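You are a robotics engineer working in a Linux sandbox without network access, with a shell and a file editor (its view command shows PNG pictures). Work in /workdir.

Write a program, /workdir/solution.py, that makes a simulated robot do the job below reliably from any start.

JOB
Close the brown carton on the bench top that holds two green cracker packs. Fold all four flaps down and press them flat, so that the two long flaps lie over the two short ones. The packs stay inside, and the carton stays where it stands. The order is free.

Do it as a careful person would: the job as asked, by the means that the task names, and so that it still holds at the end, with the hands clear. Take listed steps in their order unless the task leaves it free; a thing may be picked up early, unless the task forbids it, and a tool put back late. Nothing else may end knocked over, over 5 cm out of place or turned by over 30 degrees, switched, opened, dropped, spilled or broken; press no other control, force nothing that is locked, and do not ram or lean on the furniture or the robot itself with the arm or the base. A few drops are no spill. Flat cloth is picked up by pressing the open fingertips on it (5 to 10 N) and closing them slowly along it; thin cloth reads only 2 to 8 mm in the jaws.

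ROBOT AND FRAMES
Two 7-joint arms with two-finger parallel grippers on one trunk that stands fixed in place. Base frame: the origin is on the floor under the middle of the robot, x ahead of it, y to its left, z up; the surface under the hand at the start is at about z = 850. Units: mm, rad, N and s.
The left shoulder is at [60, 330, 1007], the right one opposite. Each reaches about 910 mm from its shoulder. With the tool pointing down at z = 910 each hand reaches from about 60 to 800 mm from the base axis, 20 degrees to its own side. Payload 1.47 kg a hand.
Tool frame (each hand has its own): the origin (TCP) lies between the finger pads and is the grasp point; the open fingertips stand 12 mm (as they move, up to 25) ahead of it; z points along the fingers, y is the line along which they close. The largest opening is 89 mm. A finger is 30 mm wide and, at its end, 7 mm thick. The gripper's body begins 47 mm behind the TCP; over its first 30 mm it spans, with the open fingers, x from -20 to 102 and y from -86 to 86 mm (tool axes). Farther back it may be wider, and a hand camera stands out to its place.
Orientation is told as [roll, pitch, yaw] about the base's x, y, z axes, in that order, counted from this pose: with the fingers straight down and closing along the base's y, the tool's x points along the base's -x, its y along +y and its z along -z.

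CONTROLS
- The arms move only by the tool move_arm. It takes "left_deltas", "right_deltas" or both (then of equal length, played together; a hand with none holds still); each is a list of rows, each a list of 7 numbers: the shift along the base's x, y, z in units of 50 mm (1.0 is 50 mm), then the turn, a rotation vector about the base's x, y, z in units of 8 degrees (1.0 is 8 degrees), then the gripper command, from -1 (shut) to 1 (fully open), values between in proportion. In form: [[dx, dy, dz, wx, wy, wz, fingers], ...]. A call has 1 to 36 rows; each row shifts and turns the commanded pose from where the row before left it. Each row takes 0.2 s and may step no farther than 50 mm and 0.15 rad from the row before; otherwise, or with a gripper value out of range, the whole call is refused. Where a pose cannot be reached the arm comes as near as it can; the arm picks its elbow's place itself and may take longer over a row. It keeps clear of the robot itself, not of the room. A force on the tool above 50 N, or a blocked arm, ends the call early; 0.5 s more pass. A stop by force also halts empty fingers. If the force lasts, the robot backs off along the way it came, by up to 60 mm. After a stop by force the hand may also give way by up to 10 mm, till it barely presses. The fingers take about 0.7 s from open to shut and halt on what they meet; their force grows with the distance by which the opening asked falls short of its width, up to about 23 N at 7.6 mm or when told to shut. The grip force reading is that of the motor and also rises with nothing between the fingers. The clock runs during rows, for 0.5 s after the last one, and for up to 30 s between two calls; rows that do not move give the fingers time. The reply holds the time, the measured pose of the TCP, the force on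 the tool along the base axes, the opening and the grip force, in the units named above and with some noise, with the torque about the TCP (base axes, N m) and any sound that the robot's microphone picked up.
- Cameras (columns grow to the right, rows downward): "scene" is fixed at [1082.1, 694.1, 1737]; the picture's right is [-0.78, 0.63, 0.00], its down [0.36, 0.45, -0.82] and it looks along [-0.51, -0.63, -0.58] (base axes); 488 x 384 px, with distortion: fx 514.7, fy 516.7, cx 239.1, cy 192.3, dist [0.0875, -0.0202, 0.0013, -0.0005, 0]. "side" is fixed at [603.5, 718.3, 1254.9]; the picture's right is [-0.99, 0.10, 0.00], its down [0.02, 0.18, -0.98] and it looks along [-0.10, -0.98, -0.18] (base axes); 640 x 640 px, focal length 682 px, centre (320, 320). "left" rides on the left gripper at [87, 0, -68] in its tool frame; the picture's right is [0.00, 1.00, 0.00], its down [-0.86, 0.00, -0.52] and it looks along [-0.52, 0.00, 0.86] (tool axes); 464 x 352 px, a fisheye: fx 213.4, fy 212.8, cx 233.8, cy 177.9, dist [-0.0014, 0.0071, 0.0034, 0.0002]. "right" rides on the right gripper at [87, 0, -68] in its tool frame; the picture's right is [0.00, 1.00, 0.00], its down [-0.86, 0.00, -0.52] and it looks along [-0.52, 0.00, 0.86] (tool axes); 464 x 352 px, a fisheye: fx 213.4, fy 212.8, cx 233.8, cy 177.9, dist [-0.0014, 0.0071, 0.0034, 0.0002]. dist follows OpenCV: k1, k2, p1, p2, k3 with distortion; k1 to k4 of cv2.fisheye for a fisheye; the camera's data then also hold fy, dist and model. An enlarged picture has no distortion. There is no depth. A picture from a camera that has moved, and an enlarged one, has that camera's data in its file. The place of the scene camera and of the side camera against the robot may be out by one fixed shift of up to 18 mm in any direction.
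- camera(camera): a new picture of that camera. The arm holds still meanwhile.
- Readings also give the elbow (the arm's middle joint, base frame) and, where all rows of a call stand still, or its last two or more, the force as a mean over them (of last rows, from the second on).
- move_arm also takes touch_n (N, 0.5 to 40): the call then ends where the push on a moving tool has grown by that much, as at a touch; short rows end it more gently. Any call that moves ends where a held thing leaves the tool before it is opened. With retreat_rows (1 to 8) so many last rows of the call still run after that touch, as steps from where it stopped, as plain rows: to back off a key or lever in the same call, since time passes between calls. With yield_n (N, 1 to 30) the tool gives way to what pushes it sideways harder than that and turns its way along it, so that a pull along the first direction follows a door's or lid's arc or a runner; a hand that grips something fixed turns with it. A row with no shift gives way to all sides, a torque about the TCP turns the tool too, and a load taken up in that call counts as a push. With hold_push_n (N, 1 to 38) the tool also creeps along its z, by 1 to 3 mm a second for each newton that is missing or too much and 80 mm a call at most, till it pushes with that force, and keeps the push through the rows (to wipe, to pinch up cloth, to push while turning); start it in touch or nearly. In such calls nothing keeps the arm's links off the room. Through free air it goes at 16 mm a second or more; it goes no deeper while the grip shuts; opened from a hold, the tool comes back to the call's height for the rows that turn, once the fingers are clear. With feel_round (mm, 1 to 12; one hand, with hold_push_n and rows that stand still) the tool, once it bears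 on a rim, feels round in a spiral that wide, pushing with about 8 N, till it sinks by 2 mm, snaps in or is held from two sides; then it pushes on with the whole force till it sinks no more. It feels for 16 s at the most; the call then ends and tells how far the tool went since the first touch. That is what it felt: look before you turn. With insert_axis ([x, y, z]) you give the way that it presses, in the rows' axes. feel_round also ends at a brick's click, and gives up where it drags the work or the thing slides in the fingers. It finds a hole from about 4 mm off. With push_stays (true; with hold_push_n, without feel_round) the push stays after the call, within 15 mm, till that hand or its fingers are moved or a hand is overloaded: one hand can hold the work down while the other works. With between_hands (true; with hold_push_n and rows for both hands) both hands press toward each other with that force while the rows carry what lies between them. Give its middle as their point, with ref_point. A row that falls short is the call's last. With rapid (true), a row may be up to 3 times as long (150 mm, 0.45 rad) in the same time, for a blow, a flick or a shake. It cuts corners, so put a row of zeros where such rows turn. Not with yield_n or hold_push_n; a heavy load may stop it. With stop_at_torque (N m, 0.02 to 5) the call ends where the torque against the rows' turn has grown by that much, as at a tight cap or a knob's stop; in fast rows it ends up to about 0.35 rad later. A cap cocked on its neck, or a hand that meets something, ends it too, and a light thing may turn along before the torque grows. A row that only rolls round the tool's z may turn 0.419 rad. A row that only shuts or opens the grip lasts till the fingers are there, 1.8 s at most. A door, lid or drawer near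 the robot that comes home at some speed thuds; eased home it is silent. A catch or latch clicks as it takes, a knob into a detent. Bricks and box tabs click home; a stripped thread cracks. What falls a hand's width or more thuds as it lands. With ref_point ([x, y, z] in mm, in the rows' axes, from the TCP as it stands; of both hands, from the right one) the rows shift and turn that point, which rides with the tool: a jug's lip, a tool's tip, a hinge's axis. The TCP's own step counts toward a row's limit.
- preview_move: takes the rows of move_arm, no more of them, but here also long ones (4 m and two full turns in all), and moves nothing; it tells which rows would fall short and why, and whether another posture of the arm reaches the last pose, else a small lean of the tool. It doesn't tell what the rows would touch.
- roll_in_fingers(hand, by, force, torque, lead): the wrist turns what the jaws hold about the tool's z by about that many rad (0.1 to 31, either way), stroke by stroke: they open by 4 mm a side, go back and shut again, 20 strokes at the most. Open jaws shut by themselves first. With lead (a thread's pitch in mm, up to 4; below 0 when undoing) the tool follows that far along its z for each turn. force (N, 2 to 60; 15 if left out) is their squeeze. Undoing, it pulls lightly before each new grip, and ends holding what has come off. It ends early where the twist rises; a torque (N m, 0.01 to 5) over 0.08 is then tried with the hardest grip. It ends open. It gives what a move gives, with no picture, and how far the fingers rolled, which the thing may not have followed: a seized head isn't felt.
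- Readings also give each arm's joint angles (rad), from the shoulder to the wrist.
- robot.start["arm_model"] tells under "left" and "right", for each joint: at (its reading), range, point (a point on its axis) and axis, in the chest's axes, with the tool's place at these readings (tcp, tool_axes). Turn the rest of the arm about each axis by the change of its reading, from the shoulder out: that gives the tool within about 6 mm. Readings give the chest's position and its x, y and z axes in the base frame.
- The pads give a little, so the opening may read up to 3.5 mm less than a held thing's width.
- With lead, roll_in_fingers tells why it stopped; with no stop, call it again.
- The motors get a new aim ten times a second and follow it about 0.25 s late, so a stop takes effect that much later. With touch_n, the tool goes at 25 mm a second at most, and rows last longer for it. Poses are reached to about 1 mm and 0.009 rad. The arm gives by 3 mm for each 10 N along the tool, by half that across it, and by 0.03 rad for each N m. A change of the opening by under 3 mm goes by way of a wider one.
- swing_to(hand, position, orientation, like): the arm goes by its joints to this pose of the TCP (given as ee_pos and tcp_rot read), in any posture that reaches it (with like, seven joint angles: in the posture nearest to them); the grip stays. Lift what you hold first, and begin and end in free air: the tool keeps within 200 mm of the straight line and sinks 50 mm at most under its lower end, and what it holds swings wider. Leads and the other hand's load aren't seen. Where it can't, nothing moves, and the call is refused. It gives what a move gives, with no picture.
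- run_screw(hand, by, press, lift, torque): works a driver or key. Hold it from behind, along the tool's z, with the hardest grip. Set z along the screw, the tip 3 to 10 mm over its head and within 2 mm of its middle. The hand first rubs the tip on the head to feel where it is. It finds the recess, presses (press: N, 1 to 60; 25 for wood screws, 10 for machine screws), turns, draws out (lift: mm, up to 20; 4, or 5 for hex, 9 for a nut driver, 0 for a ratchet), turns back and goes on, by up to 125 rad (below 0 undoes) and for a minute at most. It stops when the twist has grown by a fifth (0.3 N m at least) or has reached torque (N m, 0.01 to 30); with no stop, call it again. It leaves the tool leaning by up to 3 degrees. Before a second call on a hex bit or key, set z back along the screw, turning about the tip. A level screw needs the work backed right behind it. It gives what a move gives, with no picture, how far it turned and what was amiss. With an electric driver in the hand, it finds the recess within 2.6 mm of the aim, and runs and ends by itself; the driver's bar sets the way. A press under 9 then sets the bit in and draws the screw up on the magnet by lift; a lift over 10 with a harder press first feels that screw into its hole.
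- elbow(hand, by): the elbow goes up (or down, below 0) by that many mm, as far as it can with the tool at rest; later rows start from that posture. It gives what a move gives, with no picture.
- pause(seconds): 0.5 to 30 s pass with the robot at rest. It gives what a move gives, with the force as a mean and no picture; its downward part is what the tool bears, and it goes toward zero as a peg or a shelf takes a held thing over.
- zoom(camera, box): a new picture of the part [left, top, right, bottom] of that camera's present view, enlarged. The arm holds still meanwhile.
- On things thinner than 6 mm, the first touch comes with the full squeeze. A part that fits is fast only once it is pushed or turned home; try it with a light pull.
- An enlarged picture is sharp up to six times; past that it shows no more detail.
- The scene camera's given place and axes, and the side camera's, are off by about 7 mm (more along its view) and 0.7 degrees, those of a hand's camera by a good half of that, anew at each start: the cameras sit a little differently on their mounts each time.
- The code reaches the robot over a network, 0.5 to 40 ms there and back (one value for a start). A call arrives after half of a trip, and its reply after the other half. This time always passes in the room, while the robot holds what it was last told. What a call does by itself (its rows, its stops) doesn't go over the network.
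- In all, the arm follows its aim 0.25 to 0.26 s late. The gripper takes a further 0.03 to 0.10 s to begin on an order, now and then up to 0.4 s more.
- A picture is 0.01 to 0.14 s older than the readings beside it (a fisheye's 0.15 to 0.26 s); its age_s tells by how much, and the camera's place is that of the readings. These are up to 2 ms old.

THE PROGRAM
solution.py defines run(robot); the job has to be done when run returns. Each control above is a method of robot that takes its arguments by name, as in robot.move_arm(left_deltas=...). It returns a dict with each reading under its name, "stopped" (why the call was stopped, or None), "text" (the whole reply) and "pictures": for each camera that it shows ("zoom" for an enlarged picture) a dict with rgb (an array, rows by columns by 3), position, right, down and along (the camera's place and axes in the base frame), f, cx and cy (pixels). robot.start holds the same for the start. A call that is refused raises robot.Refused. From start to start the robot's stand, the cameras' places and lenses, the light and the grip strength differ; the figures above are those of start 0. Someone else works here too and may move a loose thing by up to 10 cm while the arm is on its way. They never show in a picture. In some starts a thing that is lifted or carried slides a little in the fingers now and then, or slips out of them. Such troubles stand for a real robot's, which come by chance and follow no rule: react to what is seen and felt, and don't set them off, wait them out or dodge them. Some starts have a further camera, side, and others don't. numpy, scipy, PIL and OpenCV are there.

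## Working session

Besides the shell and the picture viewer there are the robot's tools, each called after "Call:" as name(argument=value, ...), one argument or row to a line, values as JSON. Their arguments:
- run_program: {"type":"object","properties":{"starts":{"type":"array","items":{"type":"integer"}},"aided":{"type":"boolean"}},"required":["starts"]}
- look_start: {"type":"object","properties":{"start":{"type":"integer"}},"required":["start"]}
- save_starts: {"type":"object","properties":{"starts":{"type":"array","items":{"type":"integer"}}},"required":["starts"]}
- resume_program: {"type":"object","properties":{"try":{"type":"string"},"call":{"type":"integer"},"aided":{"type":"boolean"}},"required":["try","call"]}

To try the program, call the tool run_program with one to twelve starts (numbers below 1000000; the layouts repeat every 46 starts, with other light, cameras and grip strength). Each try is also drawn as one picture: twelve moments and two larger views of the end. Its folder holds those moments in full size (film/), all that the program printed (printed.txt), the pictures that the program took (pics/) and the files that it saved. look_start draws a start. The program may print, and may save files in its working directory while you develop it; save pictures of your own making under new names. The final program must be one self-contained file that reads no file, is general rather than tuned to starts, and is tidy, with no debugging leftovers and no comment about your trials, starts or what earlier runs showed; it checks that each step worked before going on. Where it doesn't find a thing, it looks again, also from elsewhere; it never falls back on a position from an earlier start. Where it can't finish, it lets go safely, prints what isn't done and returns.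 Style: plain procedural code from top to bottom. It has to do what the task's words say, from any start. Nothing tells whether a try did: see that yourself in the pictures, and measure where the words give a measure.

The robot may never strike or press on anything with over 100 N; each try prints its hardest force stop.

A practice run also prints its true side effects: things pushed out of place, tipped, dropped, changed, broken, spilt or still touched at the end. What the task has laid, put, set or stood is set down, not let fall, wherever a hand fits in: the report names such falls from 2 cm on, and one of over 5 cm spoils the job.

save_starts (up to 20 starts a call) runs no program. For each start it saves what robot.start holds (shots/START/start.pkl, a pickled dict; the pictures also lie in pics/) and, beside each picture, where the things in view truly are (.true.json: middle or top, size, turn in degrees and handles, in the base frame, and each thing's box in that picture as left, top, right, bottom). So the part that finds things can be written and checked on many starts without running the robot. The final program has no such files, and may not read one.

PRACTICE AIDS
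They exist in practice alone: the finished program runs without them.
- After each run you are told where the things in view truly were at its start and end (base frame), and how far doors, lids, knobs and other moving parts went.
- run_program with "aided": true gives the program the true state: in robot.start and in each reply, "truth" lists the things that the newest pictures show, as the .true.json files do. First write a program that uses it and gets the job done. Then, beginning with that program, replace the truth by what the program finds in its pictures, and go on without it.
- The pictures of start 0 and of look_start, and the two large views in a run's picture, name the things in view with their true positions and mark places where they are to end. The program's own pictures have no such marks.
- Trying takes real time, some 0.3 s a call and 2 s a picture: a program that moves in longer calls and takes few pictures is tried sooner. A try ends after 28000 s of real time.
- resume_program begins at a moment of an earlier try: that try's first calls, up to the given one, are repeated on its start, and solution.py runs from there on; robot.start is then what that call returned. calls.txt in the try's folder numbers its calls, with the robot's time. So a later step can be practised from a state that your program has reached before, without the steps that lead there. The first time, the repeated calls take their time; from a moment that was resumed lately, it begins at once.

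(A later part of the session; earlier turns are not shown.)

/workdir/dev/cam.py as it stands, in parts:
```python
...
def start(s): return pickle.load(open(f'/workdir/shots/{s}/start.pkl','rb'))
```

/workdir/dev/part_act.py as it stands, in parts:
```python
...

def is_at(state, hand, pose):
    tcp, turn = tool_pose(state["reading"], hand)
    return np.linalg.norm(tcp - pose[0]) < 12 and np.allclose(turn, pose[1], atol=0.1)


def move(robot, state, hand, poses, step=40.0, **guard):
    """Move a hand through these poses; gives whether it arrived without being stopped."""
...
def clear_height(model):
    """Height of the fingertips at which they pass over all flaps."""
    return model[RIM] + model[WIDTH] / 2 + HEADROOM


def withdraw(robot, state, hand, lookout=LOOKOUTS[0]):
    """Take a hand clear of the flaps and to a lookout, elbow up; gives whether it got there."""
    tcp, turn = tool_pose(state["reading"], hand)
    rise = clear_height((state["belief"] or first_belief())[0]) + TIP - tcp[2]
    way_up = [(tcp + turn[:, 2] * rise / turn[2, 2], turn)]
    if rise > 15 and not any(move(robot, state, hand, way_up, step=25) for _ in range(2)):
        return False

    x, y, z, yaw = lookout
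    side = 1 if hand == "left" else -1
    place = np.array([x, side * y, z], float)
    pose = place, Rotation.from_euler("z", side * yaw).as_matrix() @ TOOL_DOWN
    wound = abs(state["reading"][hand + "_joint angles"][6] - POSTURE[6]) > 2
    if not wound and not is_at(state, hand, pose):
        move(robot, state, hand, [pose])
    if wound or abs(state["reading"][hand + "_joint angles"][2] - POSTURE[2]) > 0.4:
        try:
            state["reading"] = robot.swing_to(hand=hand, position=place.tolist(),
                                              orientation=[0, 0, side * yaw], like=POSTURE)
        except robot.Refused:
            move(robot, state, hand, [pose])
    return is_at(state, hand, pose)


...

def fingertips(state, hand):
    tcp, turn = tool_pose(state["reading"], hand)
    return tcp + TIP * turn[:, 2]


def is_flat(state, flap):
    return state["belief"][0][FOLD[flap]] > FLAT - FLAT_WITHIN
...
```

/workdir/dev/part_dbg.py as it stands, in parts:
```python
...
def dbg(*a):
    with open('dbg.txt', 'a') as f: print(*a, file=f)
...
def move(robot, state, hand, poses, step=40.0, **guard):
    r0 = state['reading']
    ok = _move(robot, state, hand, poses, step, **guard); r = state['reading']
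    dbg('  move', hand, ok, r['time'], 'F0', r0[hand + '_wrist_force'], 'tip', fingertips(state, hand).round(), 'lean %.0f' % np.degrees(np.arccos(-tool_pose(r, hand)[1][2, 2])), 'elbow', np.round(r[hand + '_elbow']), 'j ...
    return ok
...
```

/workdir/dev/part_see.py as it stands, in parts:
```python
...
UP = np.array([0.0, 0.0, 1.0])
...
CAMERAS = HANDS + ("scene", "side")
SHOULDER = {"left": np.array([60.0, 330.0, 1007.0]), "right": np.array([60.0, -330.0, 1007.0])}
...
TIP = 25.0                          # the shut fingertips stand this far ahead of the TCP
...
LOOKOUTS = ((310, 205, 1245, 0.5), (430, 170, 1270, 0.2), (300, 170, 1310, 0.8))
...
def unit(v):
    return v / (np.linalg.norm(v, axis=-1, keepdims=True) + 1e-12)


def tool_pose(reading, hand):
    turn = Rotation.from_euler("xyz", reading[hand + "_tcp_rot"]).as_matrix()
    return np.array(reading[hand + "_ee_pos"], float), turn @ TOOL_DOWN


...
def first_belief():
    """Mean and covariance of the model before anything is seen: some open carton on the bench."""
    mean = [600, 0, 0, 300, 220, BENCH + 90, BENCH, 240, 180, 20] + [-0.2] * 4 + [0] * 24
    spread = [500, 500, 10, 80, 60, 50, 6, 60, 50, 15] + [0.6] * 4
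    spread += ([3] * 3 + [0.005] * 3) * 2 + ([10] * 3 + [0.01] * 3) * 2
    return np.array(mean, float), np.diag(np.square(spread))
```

```bash
cd /workdir; for s in 20 22 25 21; do echo == $s; grep -A5 -E "INJECT" runs/013_start$s/dbg.txt | cut -c1-190; done
```

```text
== 20
INJECT 84 3 -3
  move right True 28.8 F0 [0.2, 1.6, 0.0] tip [641. -56. 903.] lean 0 elbow [ 251. -222. 1213.] j [ 0.56  0.65 -0.17  1.25  0.11  1.25 -1.92] 
RESULT the fingers did not feel it come to its stop
  move right False 30.7 F0 [0.6, 0.0, -0.1] tip [ 641.  -55. 1050.] lean 0 elbow [ 291. -218. 1156.] j [ 0.48  0.87 -0.15  0.43  0.12  1.84 -1.89] 
  move right False 31.5 F0 [0.2, 1.0, 0.2] tip [ 639.  -56. 1053.] lean 0 elbow [ 291. -220. 1157.] j [ 0.48  0.87 -0.15  0.43  0.12  1.85 -1.89] 
look 32.5 True [0.001, 0.007, 0.0, 0.004] 3.1s true [613.5  -8.5] [7.0, -42.5, 35.3, 4.0] err [ 3.1  3.6 -0.2 -2.1 -4.   4.   1.4  1.8 -0.4 -2. ]
--
INJECT -64 -77 3
  move left False 91.5 F0 [-0.1, -0.5, -0.2] tip [609. -20. 902.] lean 0 elbow [ 230.  176. 1198.] j [ 0.81  0.71 -0.39  1.18  0.26  1.29 -1.85] stopped in row 20 (left hand): the force on t
RESULT the fingers were not stopped at the height of the rim
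  move left False 93.4 F0 [-0.4, -0.1, 1.0] tip [ 609.  -18. 1037.] lean 0 elbow [ 282.  188. 1146.] j [ 0.63  0.9  -0.26  0.42  0.21  1.83 -1.77] 
  move left False 94.1 F0 [0.8, 0.3, -0.8] tip [ 607.  -18. 1039.] lean 0 elbow [ 281.  188. 1150.] j [ 0.63  0.9  -0.26  0.42  0.21  1.84 -1.77] 
look 95.2 True [0.002, 0.002, 0.0, 0.008] 4.9s true [613.5  -8.5] [-42.5, -90.0, 35.6, 4.1] err [ 0.8  2.6  0.5 -2.2 -5.   1.5  0.4 -1.1  0.1 -0.8]
== 22
INJECT -74 -9 -12
  move right False 28.7 F0 [-0.8, 0.6, -0.2] tip [507. -21. 923.] lean 0 elbow [ 162. -263. 1277.] j [ 0.58  0.26  0.02  1.77 -0.    1.12 -1.53] stopped in row 19 (right hand): the force on 
  move right True 34.0 F0 [-2.1, -2.1, 7.3] tip [ 507.  -23. 1090.] lean 0 elbow [ 166. -260. 1276.] j [ 0.57  0.27  0.04  1.28 -0.01  1.6  -1.54] 
look 35.1 True [0.001, 0.001, 0.0] 3.0s true [648.5  26.5] [7.0, -90.0, 35.4, 4.0] err [ 0.6  1.2  0.2 -5.6 -7.9  4.8 -0.3 -2.1  0.  -1.2]
RESULT None
STROKE 2 far short flap
--
INJECT 58 -78 1
  move left False 87.3 F0 [0.2, 0.8, -0.1] tip [509. 161. 992.] lean 0 elbow [ 109.  311. 1300.] j [ 0.8   0.01 -0.44  1.89  0.    1.25 -2.  ] stopped in row 2 (left hand): the force on the 
RESULT the fingers were not stopped at the height of the rim
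  move left True 88.8 F0 [0.3, 0.4, 0.2] tip [ 508.  161. 1093.] lean 0 elbow [ 114.  308. 1300.] j [ 0.78  0.02 -0.43  1.59  0.01  1.54 -2.  ] 
  move left True 90.7 F0 [-0.1, -0.3, 0.2] tip [ 306.  204. 1217.] lean 0 elbow [   6.  413. 1289.] j [ 0.89 -0.51 -0.23  1.68 -0.13  1.96 -1.99] 
look 91.7 True [0.0, 0.014, 0.006, 0.028] 6.8s true [649.5  26.5] [-90.0, -90.0, 27.3, 4.1] err [-1.2  1.2  0.4 -3.7 -4.1  0.  -0.2 -2.2  0.3 -1. ]
== 25
INJECT 26 -64 -6
  move right False 30.2 F0 [0.4, 0.2, -0.3] tip [611. -84. 923.] lean 0 elbow [ 208. -223. 1242.] j [ 0.75  0.5  -0.43  1.47  0.22  1.22 -1.96] stopped in row 18 (right hand): the force on t
  move right True 34.9 F0 [-3.6, -0.6, 9.1] tip [ 598.  -69. 1091.] lean 13 elbow [ 198. -214. 1240.] j [ 0.82  0.49 -0.44  1.02 -0.02  1.62 -1.81] 
look 35.9 True [0.001, 0.001, 0.018] 2.1s true [648.5  26.5] [7.0, -90.0, 35.4, 4.0] err [ 1.   3.9 -0.2 -1.3 -6.1  4.8  1.7 -0.3  0.  -2. ]
RESULT None
STROKE 2 far short flap
--
INJECT -92 -6 -3
  move right False 138.0 F0 [0.2, -1.4, 0.2] tip [587. -11. 928.] lean 0 elbow [ 193. -172. 1221.] j [ 1.02  0.62 -0.69  1.35  0.4   1.31 -1.99] stopped in row 19 (right hand): the force on 
  move right True 142.8 F0 [-1.9, -1.2, 6.9] tip [ 578.  -18. 1090.] lean 5 elbow [ 190. -202. 1243.] j [ 0.97  0.51 -0.71  1.04  0.36  1.61 -1.94] 
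look 143.9 True [0.019, 0.008, 0.016] 2.4s true [649.5  26.5] [-90.0, -90.0, -90.0, -68.8] err [ 2.6  1.   0.2 -2.4 -2.5  1.   0.4 -0.3  0.3 -1.1]
RESULT it did not stay down
  move right True 148.7 F0 [0.3, -0.1, -0.8] tip [ 311. -206. 1218.] lean 0 elbow [  45. -446. 1280.] j [ 1.26 -0.56 -0.43  1.66 -0.24  1.99 -1.86] 
== 21
INJECT -46 72 9
  move right False 27.0 F0 [-0.5, -0.1, 0.1] tip [553. -32. 923.] lean 0 elbow [ 186. -240. 1261.] j [ 0.68  0.37 -0.17  1.62  0.06  1.15 -2.01] stopped in row 18 (right hand): the force on 
  move right True 31.9 F0 [-1.6, -1.7, 6.8] tip [ 550.  -31. 1093.] lean 0 elbow [ 198. -239. 1253.] j [ 0.64  0.42 -0.13  1.06  0.05  1.67 -2.  ] 
look 32.9 True [0.001, 0.004, 0.02] 1.7s true [648.5 -44.5] [7.1, -90.0, 35.5, 4.0] err [-0.1  2.8  0.1 -3.5 -6.1  6.8  1.1 -1.5 -0.6 -0.2]
RESULT None
STROKE 2 far short flap
--
INJECT -40 -78 5
  move right False 100.6 F0 [-0.8, 0.2, 0.0] tip [571. -90. 928.] lean 0 elbow [ 189. -264. 1267.] j [ 0.52  0.33 -0.1   1.65  0.04  1.16 -2.03] stopped in row 19 (right hand): the force on 
  move right True 105.4 F0 [-2.3, -1.0, 8.1] tip [ 573.  -90. 1090.] lean 0 elbow [ 199. -263. 1262.] j [ 0.49  0.37 -0.08  1.13  0.03  1.64 -2.02] 
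look 106.4 True [0.006, 0.007, 0.024] 4.9s true [649.5 -44.5] [-90.0, -90.0, -90.0, 4.1] err [-0.1  2.1  0.  -2.5 -3.   1.  -0.2 -1.5 -0.   0.9]
RESULT None
STROKE 4 far long flap
```

```bash
cd /workdir; sed -n 1,45p runs/013_start20/dbg.txt | cut -c1-230
```

```text
PLAN {0: 2, 1: 2}
  move left True 4.3 F0 [-0.8, 0.4, 0.7] tip [ 310.  206. 1222.] lean 0 elbow [  -4.  390. 1290.] j [ 0.68 -0.47 -0.12  1.65 -0.06  1.96 -2.09] 
  move right True 5.7 F0 [1.1, -0.6, 0.0] tip [ 310. -205. 1219.] lean 0 elbow [  -3. -387. 1294.] j [ 0.66 -0.47 -0.12  1.66 -0.05  1.95 -2.1 ] 
STROKE 1 near short flap
  move right True 7.4 F0 [0.3, 0.1, -0.3] tip [ 464. -155. 1097.] lean 0 elbow [  80. -327. 1303.] j [ 0.6  -0.11 -0.17  1.72 -0.02  1.53 -1.93] 
look 8.4 True [0.001, 0.003, 0.006] 1.6s true [613.5  -8.5] [7.0, 5.0, 35.2, 4.0] err [ 0.3  2.5 -0.3 -1.9 -6.4  6.6  0.8  0.4 -0.6 -1.3]
  move right True 14.1 F0 [-0.2, 0.0, -1.0] tip [ 467. -152. 1020.] lean 0 elbow [  78. -327. 1303.] j [ 0.59 -0.12 -0.17  1.95 -0.02  1.31 -1.93] 
look 15.1 True [0.001, 0.009, 0.008] 2.0s true [613.5  -8.5] [7.0, 5.0, 35.2, 4.0] err [ 0.5  3.1 -0.1 -2.5 -6.7  7.2  0.9  0.1 -0.7 -1.3]
INJECT 84 3 -3
  move right True 28.8 F0 [0.2, 1.6, 0.0] tip [641. -56. 903.] lean 0 elbow [ 251. -222. 1213.] j [ 0.56  0.65 -0.17  1.25  0.11  1.25 -1.92] 
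RESULT the fingers did not feel it come to its stop
  move right False 30.7 F0 [0.6, 0.0, -0.1] tip [ 641.  -55. 1050.] lean 0 elbow [ 291. -218. 1156.] j [ 0.48  0.87 -0.15  0.43  0.12  1.84 -1.89] 
  move right False 31.5 F0 [0.2, 1.0, 0.2] tip [ 639.  -56. 1053.] lean 0 elbow [ 291. -220. 1157.] j [ 0.48  0.87 -0.15  0.43  0.12  1.85 -1.89] 
look 32.5 True [0.001, 0.007, 0.0, 0.004] 3.1s true [613.5  -8.5] [7.0, -42.5, 35.3, 4.0] err [ 3.1  3.6 -0.2 -2.1 -4.   4.   1.4  1.8 -0.4 -2. ]
STROKE 2 near short flap
  move right True 37.8 F0 [0.4, 0.3, 0.2] tip [ 522.  -97. 1098.] lean 0 elbow [ 151. -282. 1286.] j [ 0.52  0.16 -0.07  1.39  0.01  1.58 -1.9 ] 
look 38.8 True [0.002, 0.003, 0.007] 1.6s true [613.5  -8.5] [7.0, -42.5, 35.3, 4.0] err [ 2.4  1.9 -0.  -1.9 -4.3  4.  -0.3  0.8 -0.6 -1.2]
  move right True 45.4 F0 [-0.2, 0.6, -0.1] tip [ 522. -102. 1010.] lean 0 elbow [ 140. -289. 1293.] j [ 0.51  0.12 -0.06  1.7   0.01  1.32 -1.9 ] 
look 46.4 True [0.001, 0.002, 0.004] 1.6s true [613.5  -8.5] [7.0, -42.5, 35.3, 4.0] err [ 2.1  3.3  0.1 -2.3 -4.2  4.3  0.4  1.2 -0.6 -1.3]
  move right False 53.5 F0 [-0.4, -0.2, 0.1] tip [562. -59. 924.] lean 0 elbow [ 188. -255. 1266.] j [ 0.52  0.35 -0.03  1.63  0.01  1.16 -1.87] stopped in row 17 (right hand): the force on the tool changed by as much as
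  move right True 58.1 F0 [-3.2, -2.0, 8.4] tip [ 562.  -59. 1091.] lean 0 elbow [ 202. -252. 1256.] j [ 0.5   0.39 -0.    1.1   0.    1.66 -1.87] 
look 59.1 True [0.001, 0.004, 0.013] 1.7s true [613.5  -8.5] [7.1, -90.0, 35.5, 4.0] err [ 3.4  2.5 -0.1 -2.5 -4.7  4.7  0.7 -0.2 -0.4 -1.2]
RESULT None
STROKE 3 far short flap
  move right True 63.1 F0 [0.1, -1.6, 0.9] tip [ 309. -206. 1217.] lean 0 elbow [ -15. -376. 1288.] j [ 0.52 -0.48 -0.04  1.68 -0.02  1.94 -2.15] 
  move left True 66.7 F0 [0.2, 0.5, -0.8] tip [ 744.  174. 1097.] lean 24 elbow [ 257.  282. 1227.] j [ 0.33  0.58 -0.35  0.96  0.48  1.32 -2.34] 
look 67.8 True [0.0, 0.007, 0.035] 2.3s true [613.5  -8.5] [7.1, -90.0, 35.5, 4.0] err [ 2.3  1.3  0.3 -2.3 -4.7  1.2 -0.1 -1.8 -0.1 -0.3]
  move left True 74.9 F0 [-0.4, -0.2, 0.3] tip [ 751.  168. 1010.] lean 18 elbow [ 272.  264. 1205.] j [ 0.39  0.68 -0.4   1.02  0.45  1.26 -2.34] 
look 75.9 True [0.007, 0.007, 0.054] 2.1s true [613.5  -8.5] [7.1, -90.0, 35.5, 4.0] err [ 2.   1.7  0.3 -2.3 -4.7  1.2  0.1 -1.7  0.1 -0.7]
INJECT -64 -77 3
  move left False 91.5 F0 [-0.1, -0.5, -0.2] tip [609. -20. 902.] lean 0 elbow [ 230.  176. 1198.] j [ 0.81  0.71 -0.39  1.18  0.26  1.29 -1.85] stopped in row 20 (left hand): the force on the tool changed by as much as 
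RESULT the fingers were not stopped at the height of the rim
  move left False 93.4 F0 [-0.4, -0.1, 1.0] tip [ 609.  -18. 1037.] lean 0 elbow [ 282.  188. 1146.] j [ 0.63  0.9  -0.26  0.42  0.21  1.83 -1.77] 
  move left False 94.1 F0 [0.8, 0.3, -0.8] tip [ 607.  -18. 1039.] lean 0 elbow [ 281.  188. 1150.] j [ 0.63  0.9  -0.26  0.42  0.21  1.84 -1.77] 
look 95.2 True [0.002, 0.002, 0.0, 0.008] 4.9s true [613.5  -8.5] [-42.5, -90.0, 35.6, 4.1] err [ 0.8  2.6  0.5 -2.2 -5.   1.5  0.4 -1.1  0.1 -0.8]
STROKE 4 far short flap
  move left True 101.8 F0 [-0.6, 0.2, 0.0] tip [ 694.  113. 1093.] lean 18 elbow [ 235.  262. 1235.] j [ 0.48  0.52 -0.35  1.02  0.35  1.38 -2.18] 
look 102.8 True [0.007, 0.01, 0.018] 6.7s true [613.5  -8.5] [-42.5, -90.0, 35.6, 4.1] err [-0.2  1.4  0.2 -2.3 -5.   1.5  0.6 -2.6  1.3 -1.1]
  move left True 113.7 F0 [-0.6, -1.3, 0.1] tip [ 705.  102. 1008.] lean 10 elbow [ 264.  241. 1208.] j [ 0.49  0.67 -0.33  0.97  0.3   1.38 -2.14] 
look 114.7 True [0.004, 0.012, 0.026] 4.3s true [613.5  -8.5] [-42.5, -90.0, 35.6, 4.1] err [-3.7  4.1  0.1 -2.4 -4.8  1.7  0.5 -3.1  4.2 -2.6]
  move left False 124.4 F0 [-0.1, -0.7, -0.1] tip [670.  56. 923.] lean 1 elbow [ 268.  209. 1182.] j [ 0.61  0.78 -0.35  1.01  0.26  1.38 -2.05] stopped in row 17 (left hand): the force on the tool changed by as much as 
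  move left True 129.1 F0 [-3.1, 0.7, 7.7] tip [ 657.   71. 1087.] lean 12 elbow [ 227.  243. 1239.] j [ 0.57  0.51 -0.32  1.02  0.26  1.44 -2.06] 
look 130.1 True [0.011, 0.017, 0.014] 3.1s true [613.5  -8.5] [-90.0, -90.0, 35.8, 4.1] err [ 0.6  1.   0.2 -2.8 -4.4  1.5  0.8  0.3  1.6 -0.8]
RESULT None
STROKE 5 near long flap
```

```bash
cd /workdir; python3 - <<'EOF'
p='dev/part_act.py'
s=open(p).read()
old=s[s.index('def withdraw('):s.index('    x, y, z, yaw = lookout')]
new='''def rise_clear(robot, state, hand):
    """Lift the fingertips above all flaps: back along the tool, and leaning where reach runs out."""
    top = clear_height((state["belief"] or first_belief())[0])
    tcp, turn = tool_pose(state["reading"], hand)
    rise = top - fingertips(state, hand)[2]
    if rise < 15 or move(robot, state, hand, [(tcp + turn[:, 2] * rise / turn[2, 2], turn)], step=25):
        return True
    tip = np.r_[fingertips(state, hand)[:2], top]
    turn = Rotation.from_rotvec(0.4 * unit(np.cross(tip - SHOULDER[hand], UP))).as_matrix() @ turn
    return move(robot, state, hand, [(tip - TIP * turn[:, 2], turn)], step=25)


def withdraw(robot, state, hand, lookout=LOOKOUTS[0]):
    """Take a hand clear of the flaps and to a lookout, elbow up; gives whether it got there."""
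    if not rise_clear(robot, state, hand):
        return False
'''
s=s.replace(old,new)
ft='''def fingertips(state, hand):
    tcp, turn = tool_pose(state["reading"], hand)
    return tcp + TIP * turn[:, 2]


'''
s=s.replace(ft,'')
s=s.replace('def is_at(state', ft+'def is_at(state')
open(p,'w').write(s)
p='dev/part_dbg.py'
s=open(p).read()
s=s.replace("np.arccos(-tool_pose(r, hand)[1][2, 2])","np.arccos(min(1, -tool_pose(r, hand)[1][2, 2]))")
open(p,'w').write(s)
EOF
cat > dev/part_blind.py <<'EOF'

# ---- no side camera, useless first pictures, and the first lookouts blinded
_run4 = run
_look2 = look
BL = {'n': 0}
def look(robot, state, flap=None, names=CAMERAS[:3]):
    BL['n'] += 1
    if BL['n'] <= BL['blind']:
        dbg('blinded look'); return False
    return _look2(robot, state, flap, names)
def run(robot):
    robot.start['pictures'].pop('side', None)
    for p in robot.start['pictures'].values(): p['rgb'] = np.full_like(p['rgb'], 128)
    BL['blind'] = 1 + int(robot.start['left_ee_pos'][1] > 400)
    _run4(robot)
EOF
cat dev/part_see.py dev/part_act.py dev/part_dbg.py dev/part_inj.py dev/part_blind.py > solution.py
```

```text
(no output)
```

Call:
run_program(
  starts=[20,26,28,29,34,30],
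  aided=true,
)

```text
start 20: the program ran to its end; ended at 215 s after 128 calls; force stops 0; side effects: none; picture: runs/014_start20/film.png
truly, at the start (base frame, mm): spare carton left flap middle [733.0, 111.0, 983.0], turned to 7.0 degrees (shut -90.0, open 60.0); spare carton right flap middle [495.0, -127.0, 983.0], turned to 5.0 degrees (shut -90.0, open 60.0); spare carton front flap middle [502.0, 102.0, 977.0], turned to 35.2 degrees (shut -90.0, open 60.0); spare carton back flap middle [703.0, -98.0, 988.0], turned to 4.0 degrees (shut -90.0, open 60.0); cracker pack middle [566.0, -57.0, 881.0], turned -45.0 degrees
truly, at the end (base frame, mm): spare carton left flap middle [685.0, 63.0, 922.0], turned to -90.0 degrees (shut -90.0, open 60.0); spare carton right flap middle [543.0, -80.0, 922.0], turned to -90.0 degrees (shut -90.0, open 60.0); spare carton front flap middle [571.0, 35.0, 927.0], turned to -90.0 degrees (shut -90.0, open 60.0); spare carton back flap middle [658.0, -52.0, 927.0], turned to -90.0 degrees (shut -90.0, open 60.0); cookie pack middle [358.0, -546.0, 1092.0], turned -138.0 degrees; crisp bag middle [357.0, -592.0, 1351.0], turned -120.0 degrees; cookie pack middle [402.0, -590.0, 1092.0], turned -134.0 degrees
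truly, parts that move: spare carton left flap turns from -90 (shut) to 60 (open) degrees: 7 at the start, -90 to 7.1 on the way, -90 at the end; spare carton right flap turns from -90 (shut) to 60 (open) degrees: 5 at the start, -90 to 5 on the way, -90 at the end; spare carton front flap turns from -90 (shut) to 60 (open) degrees: 35.2 at the start, -90 to 35.7 on the way, -90 at the end; spare carton back flap turns from -90 (shut) to 60 (open) degrees: 4 at the start, -90 to 4.1 on the way, -90 at the end
The near short flap is not done yet: the fingers did not feel it come to its stop.
The far short flap is not done yet: the fingers did not feel it come to its stop.
The carton is closed, with the long flaps flat over the short ones.

start 26: the program ran to its end; ended at 155 s after 89 calls; force stops 0; side effects: none; picture: runs/014_start26/film.png
truly, at the start (base frame, mm): spare carton left flap middle [733.0, 111.0, 983.0], turned to 7.0 degrees (shut -90.0, open 60.0); spare carton right flap middle [495.0, -127.0, 983.0], turned to 5.0 degrees (shut -90.0, open 60.0); spare carton front flap middle [502.0, 102.0, 977.0], turned to 35.2 degrees (shut -90.0, open 60.0); spare carton back flap middle [703.0, -98.0, 988.0], turned to 4.0 degrees (shut -90.0, open 60.0)
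truly, at the end (base frame, mm): spare carton left flap middle [686.0, 63.0, 922.0], turned to -90.0 degrees (shut -90.0, open 60.0); spare carton right flap middle [543.0, -80.0, 922.0], turned to -90.0 degrees (shut -90.0, open 60.0); spare carton front flap middle [571.0, 35.0, 927.0], turned to -90.0 degrees (shut -90.0, open 60.0); spare carton back flap middle [658.0, -52.0, 927.0], turned to -90.0 degrees (shut -90.0, open 60.0); cookie pack middle [358.0, -546.0, 1092.0], turned -138.0 degrees; crisp bag middle [357.0, -592.0, 1351.0], turned -120.0 degrees; cookie pack middle [402.0, -590.0, 1092.0], turned -134.0 degrees
truly, parts that move: spare carton left flap turns from -90 (shut) to 60 (open) degrees: 7 at the start, -90 to 7 on the way, -90 at the end; spare carton right flap turns from -90 (shut) to 60 (open) degrees: 5 at the start, -90 to 5 on the way, -90 at the end; spare carton front flap turns from -90 (shut) to 60 (open) degrees: 35.2 at the start, -90 to 35.6 on the way, -90 at the end; spare carton back flap turns from -90 (shut) to 60 (open) degrees: 4 at the start, -90 to 4.1 on the way, -90 at the end
The carton is closed, with the long flaps flat over the short ones.

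start 28: the program ran to its end; ended at 221 s after 130 calls; force stops 0; side effects: none; picture: runs/014_start28/film.png
truly, at the start (base frame, mm): spare carton left flap middle [769.0, 146.0, 983.0], turned to 7.0 degrees (shut -90.0, open 60.0); spare carton right flap middle [530.0, -92.0, 983.0], turned to 5.0 degrees (shut -90.0, open 60.0); spare carton front flap middle [538.0, 138.0, 977.0], turned to 35.2 degrees (shut -90.0, open 60.0); spare carton back flap middle [738.0, -63.0, 988.0], turned to 4.0 degrees (shut -90.0, open 60.0); cracker pack middle [601.0, -21.0, 881.0], turned -45.0 degrees; cookie pack middle [394.0, -510.0, 1092.0], turned -138.0 degrees; spare carton middle [649.0, 27.0, 886.0], turned -135.0 degrees
truly, at the end (base frame, mm): spare carton left flap middle [715.0, 93.0, 922.0], turned to -90.0 degrees (shut -90.0, open 60.0); spare carton right flap middle [572.0, -50.0, 922.0], turned to -90.0 degrees (shut -90.0, open 60.0); spare carton front flap middle [600.0, 65.0, 927.0], turned to -90.0 degrees (shut -90.0, open 60.0); spare carton back flap middle [687.0, -22.0, 927.0], turned to -90.0 degrees (shut -90.0, open 60.0); cookie pack middle [394.0, -510.0, 1092.0], turned -138.0 degrees; crisp bag middle [393.0, -556.0, 1351.0], turned -120.0 degrees; cookie pack middle [437.0, -555.0, 1092.0], turned -134.0 degrees
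truly, parts that move: spare carton left flap turns from -90 (shut) to 60 (open) degrees: 7 at the start, -90 to 7.1 on the way, -90 at the end; spare carton right flap turns from -90 (shut) to 60 (open) degrees: 5 at the start, -90 to 5 on the way, -90 at the end; spare carton front flap turns from -90 (shut) to 60 (open) degrees: 35.2 at the start, -90 to 36.6 on the way, -90 at the end; spare carton back flap turns from -90 (shut) to 60 (open) degrees: 4 at the start, -90 to 4.1 on the way, -90 at the end
The near short flap is not done yet: it gave way under the press.
The near long flap is not done yet: the fingers were not stopped at the height of the rim.
The carton is closed, with the long flaps flat over the short ones.

start 29: the program ran to its end; ended at 168 s after 108 calls; force stops 0; side effects: none; picture: runs/014_start29/film.png
truly, at the start (base frame, mm): spare carton left flap middle [733.0, 111.0, 983.0], turned to 7.0 degrees (shut -90.0, open 60.0); spare carton right flap middle [495.0, -127.0, 983.0], turned to 5.0 degrees (shut -90.0, open 60.0); spare carton front flap middle [502.0, 102.0, 977.0], turned to 35.2 degrees (shut -90.0, open 60.0); spare carton back flap middle [703.0, -98.0, 988.0], turned to 4.0 degrees (shut -90.0, open 60.0); cookie pack middle [358.0, -546.0, 1092.0], turned -138.0 degrees; cracker pack middle [566.0, -56.0, 881.0], turned -45.0 degrees; cookie pack middle [402.0, -590.0, 1092.0], turned -134.0 degrees; crisp bag middle [357.0, -592.0, 1351.0], turned -120.0 degrees; spare carton middle [613.0, -9.0, 886.0], turned -135.0 degrees
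truly, at the end (base frame, mm): spare carton left flap middle [685.0, 63.0, 922.0], turned to -90.0 degrees (shut -90.0, open 60.0); spare carton right flap middle [543.0, -80.0, 922.0], turned to -90.0 degrees (shut -90.0, open 60.0); spare carton front flap middle [571.0, 35.0, 927.0], turned to -90.0 degrees (shut -90.0, open 60.0); spare carton back flap middle [658.0, -52.0, 927.0], turned to -90.0 degrees (shut -90.0, open 60.0); cookie pack middle [358.0, -546.0, 1092.0], turned -138.0 degrees; crisp bag middle [357.0, -592.0, 1351.0], turned -120.0 degrees; cookie pack middle [402.0, -590.0, 1092.0], turned -134.0 degrees
truly, parts that move: spare carton left flap turns from -90 (shut) to 60 (open) degrees: 7 at the start, -90 to 7 on the way, -90 at the end; spare carton right flap turns from -90 (shut) to 60 (open) degrees: 5 at the start, -90 to 5 on the way, -90 at the end; spare carton front flap turns from -90 (shut) to 60 (open) degrees: 35.2 at the start, -90 to 35.6 on the way, -90 at the end; spare carton back flap turns from -90 (shut) to 60 (open) degrees: 4 at the start, -90 to 4.1 on the way, -90 at the end
The near long flap is not done yet: the fingers were not stopped at the height of the rim.
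The carton is closed, with the long flaps flat over the short ones.

start 34: the program ran to its end; ended at 177 s after 111 calls; force stops 0; side effects: none; picture: runs/014_start34/film.png
truly, at the start (base frame, mm): spare carton left flap middle [733.0, 111.0, 983.0], turned to 7.0 degrees (shut -90.0, open 60.0); spare carton right flap middle [495.0, -127.0, 983.0], turned to 5.0 degrees (shut -90.0, open 60.0); spare carton front flap middle [502.0, 102.0, 977.0], turned to 35.2 degrees (shut -90.0, open 60.0); spare carton back flap middle [703.0, -98.0, 988.0], turned to 4.0 degrees (shut -90.0, open 60.0); cookie pack middle [358.0, -546.0, 1092.0], turned -138.0 degrees; crisp bag middle [357.0, -592.0, 1351.0], turned -120.0 degrees; cookie pack middle [402.0, -590.0, 1092.0], turned -134.0 degrees
truly, at the end (base frame, mm): spare carton left flap middle [685.0, 63.0, 922.0], turned to -90.0 degrees (shut -90.0, open 60.0); spare carton right flap middle [543.0, -80.0, 922.0], turned to -90.0 degrees (shut -90.0, open 60.0); spare carton front flap middle [571.0, 35.0, 927.0], turned to -90.0 degrees (shut -90.0, open 60.0); spare carton back flap middle [657.0, -52.0, 927.0], turned to -90.0 degrees (shut -90.0, open 60.0); cookie pack middle [358.0, -546.0, 1092.0], turned -138.0 degrees; crisp bag middle [357.0, -592.0, 1351.0], turned -120.0 degrees; cookie pack middle [402.0, -590.0, 1092.0], turned -134.0 degrees
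truly, parts that move: spare carton left flap turns from -90 (shut) to 60 (open) degrees: 7 at the start, -90 to 7 on the way, -90 at the end; spare carton right flap turns from -90 (shut) to 60 (open) degrees: 5 at the start, -90 to 5 on the way, -90 at the end; spare carton front flap turns from -90 (shut) to 60 (open) degrees: 35.2 at the start, -90 to 35.6 on the way, -90 at the end; spare carton back flap turns from -90 (shut) to 60 (open) degrees: 4 at the start, -90 to 4.1 on the way, -90 at the end
The near long flap is not done yet: the fingers were not stopped at the height of the rim.
The carton is closed, with the long flaps flat over the short ones.

start 30: the program ran to its end; ended at 158 s after 92 calls; force stops 0; side effects: none; picture: runs/014_start30/film.png
truly, at the start (base frame, mm): spare carton left flap middle [769.0, 76.0, 983.0], turned to 7.0 degrees (shut -90.0, open 60.0); spare carton right flap middle [530.0, -162.0, 983.0], turned to 5.0 degrees (shut -90.0, open 60.0); spare carton front flap middle [538.0, 67.0, 977.0], turned to 35.2 degrees (shut -90.0, open 60.0); spare carton back flap middle [738.0, -133.0, 988.0], turned to 4.0 degrees (shut -90.0, open 60.0); cookie pack middle [394.0, -581.0, 1092.0], turned -138.0 degrees; cracker pack middle [601.0, -92.0, 881.0], turned -45.0 degrees
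truly, at the end (base frame, mm): spare carton left flap middle [721.0, 28.0, 922.0], turned to -90.0 degrees (shut -90.0, open 60.0); spare carton right flap middle [578.0, -115.0, 922.0], turned to -90.0 degrees (shut -90.0, open 60.0); spare carton front flap middle [606.0, 0.0, 927.0], turned to -90.0 degrees (shut -90.0, open 60.0); spare carton back flap middle [693.0, -87.0, 927.0], turned to -90.0 degrees (shut -90.0, open 60.0); cookie pack middle [394.0, -581.0, 1092.0], turned -138.0 degrees; crisp bag middle [393.0, -627.0, 1351.0], turned -120.0 degrees
truly, parts that move: spare carton left flap turns from -90 (shut) to 60 (open) degrees: 7 at the start, -90 to 7 on the way, -90 at the end; spare carton right flap turns from -90 (shut) to 60 (open) degrees: 5 at the start, -90 to 5 on the way, -90 at the end; spare carton front flap turns from -90 (shut) to 60 (open) degrees: 35.2 at the start, -90 to 35.7 on the way, -90 at the end; spare carton back flap turns from -90 (shut) to 60 (open) degrees: 4 at the start, -90 to 4.1 on the way, -90 at the end
The carton is closed, with the long flaps flat over the short ones.
```

```bash
cd /workdir; sed -n 1,34p runs/014_start28/dbg.txt | cut -c1-230; echo; grep -A7 INJECT runs/014_start20/dbg.txt | cut -c1-200; echo; cat runs/014_start*/dbg.txt | grep -E "^look .* False|swing|preview" | cut -c1-200
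```

```text
PLAN {2: 2, 1: 2}
  swing left 8.9 [310.4, 205.2, 1245.1] [ -14.  376. 1291.] [0.52, -0.466, -0.033, 1.655, -0.016, 1.955, -2.154] None
  move right True 10.2 F0 [0.2, -0.2, 0.1] tip [ 310. -204. 1220.] lean 0 elbow [   7. -403. 1292.] j [ 0.82 -0.48 -0.2   1.65 -0.1   1.96 -2.04] 
blinded look
  move left True 11.6 F0 [0.3, 0.0, 0.5] tip [ 428.  170. 1245.] lean 0 elbow [ 101.  313. 1301.] j [ 0.54 -0.02 -0.13  1.15  0.    2.   -2.53] 
  move right True 12.9 F0 [-0.3, 0.9, 0.3] tip [ 429. -171. 1246.] lean 0 elbow [ 103. -309. 1300.] j [ 0.82 -0.01 -0.4   1.14 -0.    2.01 -2.52] 
  swing right 14.1 [429.6, -169.9, 1270.4] [ 107. -312. 1304.] [0.815, -0.01, -0.401, 1.14, -0.003, 2.009, -2.532] None
blinded look
  move left True 16.3 F0 [-0.1, -0.4, 0.0] tip [ 300.  169. 1287.] lean 0 elbow [  36.  344. 1303.] j [ 0.56 -0.27  0.02  1.24  0.01  2.17 -1.76] 
  move right True 17.9 F0 [0.1, 0.2, -0.8] tip [ 300. -171. 1285.] lean 0 elbow [  44. -359. 1304.] j [ 0.84 -0.29 -0.16  1.27 -0.06  2.16 -1.69] 
look 18.9 True [0.001, 0.008, 0.002] 3.7s true [648.5  26.5] [7.0, 5.0, 35.2, 4.0] err [-6.3  2.6 -0.2  0.1 -5.5 -0.8  0.5  0.4 -0.1 -1.7]
  move left True 23.9 F0 [-0.4, -0.7, -0.6] tip [ 309.  205. 1218.] lean 0 elbow [ -11.  383. 1295.] j [ 0.6  -0.48 -0.08  1.67 -0.04  1.95 -2.13] 
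  move right True 25.2 F0 [-0.7, 0.0, 0.0] tip [ 309. -204. 1220.] lean 0 elbow [  10. -409. 1290.] j [ 0.88 -0.49 -0.23  1.66 -0.12  1.96 -2.01] 
STROKE 1 near short flap
  move right True 27.9 F0 [0.2, 0.7, 0.1] tip [ 495. -117. 1091.] lean 0 elbow [ 115. -299. 1296.] j [ 0.8   0.04 -0.35  1.58  0.02  1.53 -1.91] 
look 28.9 True [0.001, 0.003, 0.0] 2.4s true [648.5  26.5] [7.0, 5.0, 35.2, 4.0] err [-7.7  4.6 -0.6 -2.1 -7.   2.8  1.6  0.9  0.9 -1.9]
  move right True 36.1 F0 [0.1, -0.8, 0.1] tip [ 497. -112. 1013.] lean 0 elbow [ 114. -299. 1298.] j [ 0.79  0.03 -0.33  1.8   0.01  1.31 -1.89] 
look 37.2 True [0.001, 0.005, 0.0] 1.1s true [648.5  26.5] [7.0, 5.0, 35.2, 4.0] err [-8.3  4.8 -0.4 -2.6 -7.3  3.3  1.4  0.3  1.  -2.6]
INJECT 53 26 -8
  move right False 48.9 F0 [0.6, -0.4, -0.3] tip [630.  11. 922.] lean 0 elbow [ 250. -185. 1181.] j [ 0.71  0.77 -0.3   1.02  0.21  1.39 -1.76] stopped in row 19 (right hand): the force on the tool changed by as much as
RESULT it gave way under the press
  move right False 52.9 F0 [2.7, 2.2, 4.3] tip [ 628.   11. 1012.] lean 0 elbow [ 293. -191. 1132.] j [ 0.59  0.97 -0.25  0.37  0.21  1.81 -1.71] 
  move right True 54.5 F0 [0.6, 0.1, 0.3] tip [ 626.   10. 1096.] lean 23 elbow [ 170. -250. 1272.] j [ 0.68  0.3  -0.18  1.36  0.06  1.08 -1.7 ] 
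  move right True 57.0 F0 [-0.6, 0.1, 0.7] tip [ 310. -204. 1220.] lean 0 elbow [   0. -397. 1291.] j [ 0.73 -0.48 -0.15  1.66 -0.08  1.96 -2.07] 
look 58.1 True [0.001, 0.007, 0.005] 1.8s true [643.   21.5] [7.1, -75.3, 36.3, 4.0] err [-5.7  2.1  0.2 -1.6 -6.1  2.3  0.4 -0.7  0.6 -1.8]
STROKE 2 near short flap
  move right True 62.9 F0 [0.0, 0.2, -0.8] tip [ 562.  -57. 1096.] lean 0 elbow [ 197. -244. 1257.] j [ 0.63  0.41 -0.2   1.07  0.08  1.67 -1.91] 
look 63.9 True [0.001, 0.004, 0.002] 2.8s true [643.   21.5] [7.1, -75.3, 36.3, 4.0] err [-3.2  2.8 -0.1 -1.  -5.1  0.9  0.9 -0.6  0.5 -1.4]
  move right True 72.8 F0 [-1.0, 0.6, -1.1] tip [560. -53. 979.] lean 0 elbow [ 178. -246. 1267.] j [ 0.7   0.34 -0.24  1.51  0.08  1.3  -1.9 ] 
look 73.9 True [0.001, 0.004, 0.002] 5.8s true [643.   21.5] [7.1, -75.3, 36.3, 4.0] err [-4.7  6.8  0.3 -2.2 -5.2  2.2  2.  -8.5  2.6 -3.5]
  move right False 85.2 F0 [0.0, -0.2, 0.7] tip [582. -27. 923.] lean 0 elbow [ 206. -223. 1246.] j [ 0.69  0.48 -0.21  1.46  0.1   1.21 -1.89] stopped in row 17 (right hand): the force on the tool changed by as much as
  move right True 90.6 F0 [-3.1, -0.8, 8.2] tip [ 570.  -15. 1088.] lean 11 elbow [ 200. -213. 1242.] j [ 0.77  0.48 -0.21  1.01 -0.1   1.63 -1.77] 
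look 91.6 True [0.001, 0.007, 0.002] 6.2s true [643.   21.5] [7.1, -90.0, 36.4, 4.0] err [-1.7  2.2  0.1 -2.3 -5.1  2.7  0.5 -1.2  0.6 -0.9]
RESULT None

INJECT 84 3 -3
  move right True 41.9 F0 [0.2, 0.0, -0.1] tip [641. -56. 905.] lean 0 elbow [ 248. -224. 1211.] j [ 0.55  0.64 -0.17  1.25  0.11  1.26 -1.93] 
RESULT the fingers did not feel it come to its stop
  move right False 43.9 F0 [0.1, -0.2, -1.1] tip [ 640.  -57. 1053.] lean 0 elbow [ 288. -218. 1163.] j [ 0.48  0.85 -0.13  0.47  0.1   1.83 -1.9 ] 
  move right True 45.2 F0 [-0.5, 0.2, -1.2] tip [ 640.  -58. 1097.] lean 23 elbow [ 162. -274. 1281.] j [ 0.57  0.23 -0.15  1.46  0.05  1.06 -1.9 ] 
  move right True 47.7 F0 [-1.1, 0.1, 0.6] tip [ 311. -203. 1220.] lean 1 elbow [ -11. -383. 1292.] j [ 0.6  -0.48 -0.08  1.66 -0.04  1.94 -2.13] 
look 48.7 True [0.001, 0.007, 0.009] 1.9s true [613.5  -8.5] [7.0, -40.1, 35.3, 4.0] err [ 1.1  2.9  0.1 -4.  -8.3  8.4  0.4  0.6 -0.9 -1.9]
STROKE 2 near short flap
--
INJECT -64 -77 3
  move left True 110.7 F0 [0.1, -0.8, -0.4] tip [611. -18. 900.] lean 0 elbow [ 233.  179. 1196.] j [ 0.81  0.72 -0.4   1.18  0.27  1.29 -1.86] 
RESULT the fingers did not feel it come to its stop
  move left False 112.5 F0 [-1.1, 0.2, 1.3] tip [ 611.  -17. 1033.] lean 0 elbow [ 279.  191. 1148.] j [ 0.64  0.9  -0.33  0.44  0.26  1.82 -1.79] 
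  move left True 113.8 F0 [0.3, 0.3, 0.2] tip [ 609.  -18. 1093.] lean 22 elbow [ 157.  246. 1280.] j [ 0.87  0.28 -0.38  1.42  0.14  1.07 -1.8 ] 
  move left True 116.5 F0 [0.1, -0.7, 0.2] tip [ 308.  204. 1221.] lean 0 elbow [  15.  418. 1286.] j [ 0.96 -0.51 -0.27  1.66 -0.14  1.96 -1.98] 
look 117.5 True [0.007, 0.008, 0.015] 1.8s true [613.5  -8.5] [-43.5, -90.0, 35.6, 4.0] err [ 3.1  3.5  0.5 -2.9 -6.1  2.   0.6 -1.3 -0.6 -1.7]
STROKE 4 far short flap

  swing left 182.2 [310.1, 204.8, 1245.2] [ -15.  373. 1295.] [0.513, -0.471, -0.028, 1.658, -0.016, 1.951, -2.157] None
  swing left 8.9 [310.4, 205.2, 1245.1] [ -14.  376. 1291.] [0.52, -0.466, -0.033, 1.655, -0.016, 1.955, -2.154] None
  swing right 14.1 [429.6, -169.9, 1270.4] [ 107. -312. 1304.] [0.815, -0.01, -0.401, 1.14, -0.003, 2.009, -2.532] None
  swing right 11.3 [429.7, -170.2, 1270.1] [ 106. -313. 1300.] [1.031, -0.01, -0.613, 1.14, -0.01, 2.011, -2.532] None
  swing left 10.0 [429.9, 170.0, 1269.4] [ 107.  310. 1302.] [0.963, -0.009, -0.55, 1.138, -0.003, 2.012, -2.531] None
  swing right 12.7 [429.6, -170.5, 1270.3] [ 107. -312. 1300.] [1.068, -0.005, -0.658, 1.129, 0.0, 2.018, -2.536] None
  swing left 85.7 [310.2, 204.9, 1244.8] [ -13.  372. 1293.] [0.513, -0.468, -0.03, 1.658, -0.012, 1.953, -2.161] None
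  swing left 9.4 [309.9, 205.2, 1245.2] [ -11.  372. 1289.] [0.52, -0.469, -0.033, 1.656, -0.016, 1.953, -2.157] None
  swing right 15.1 [430.2, -169.9, 1269.9] [ 109. -311. 1301.] [1.105, -0.003, -0.693, 1.129, -0.003, 2.018, -2.538] None
  swing right 175.7 [309.8, -205.1, 1244.8] [ -14. -373. 1295.] [0.511, -0.473, -0.03, 1.662, -0.012, 1.948, -2.157] None
```

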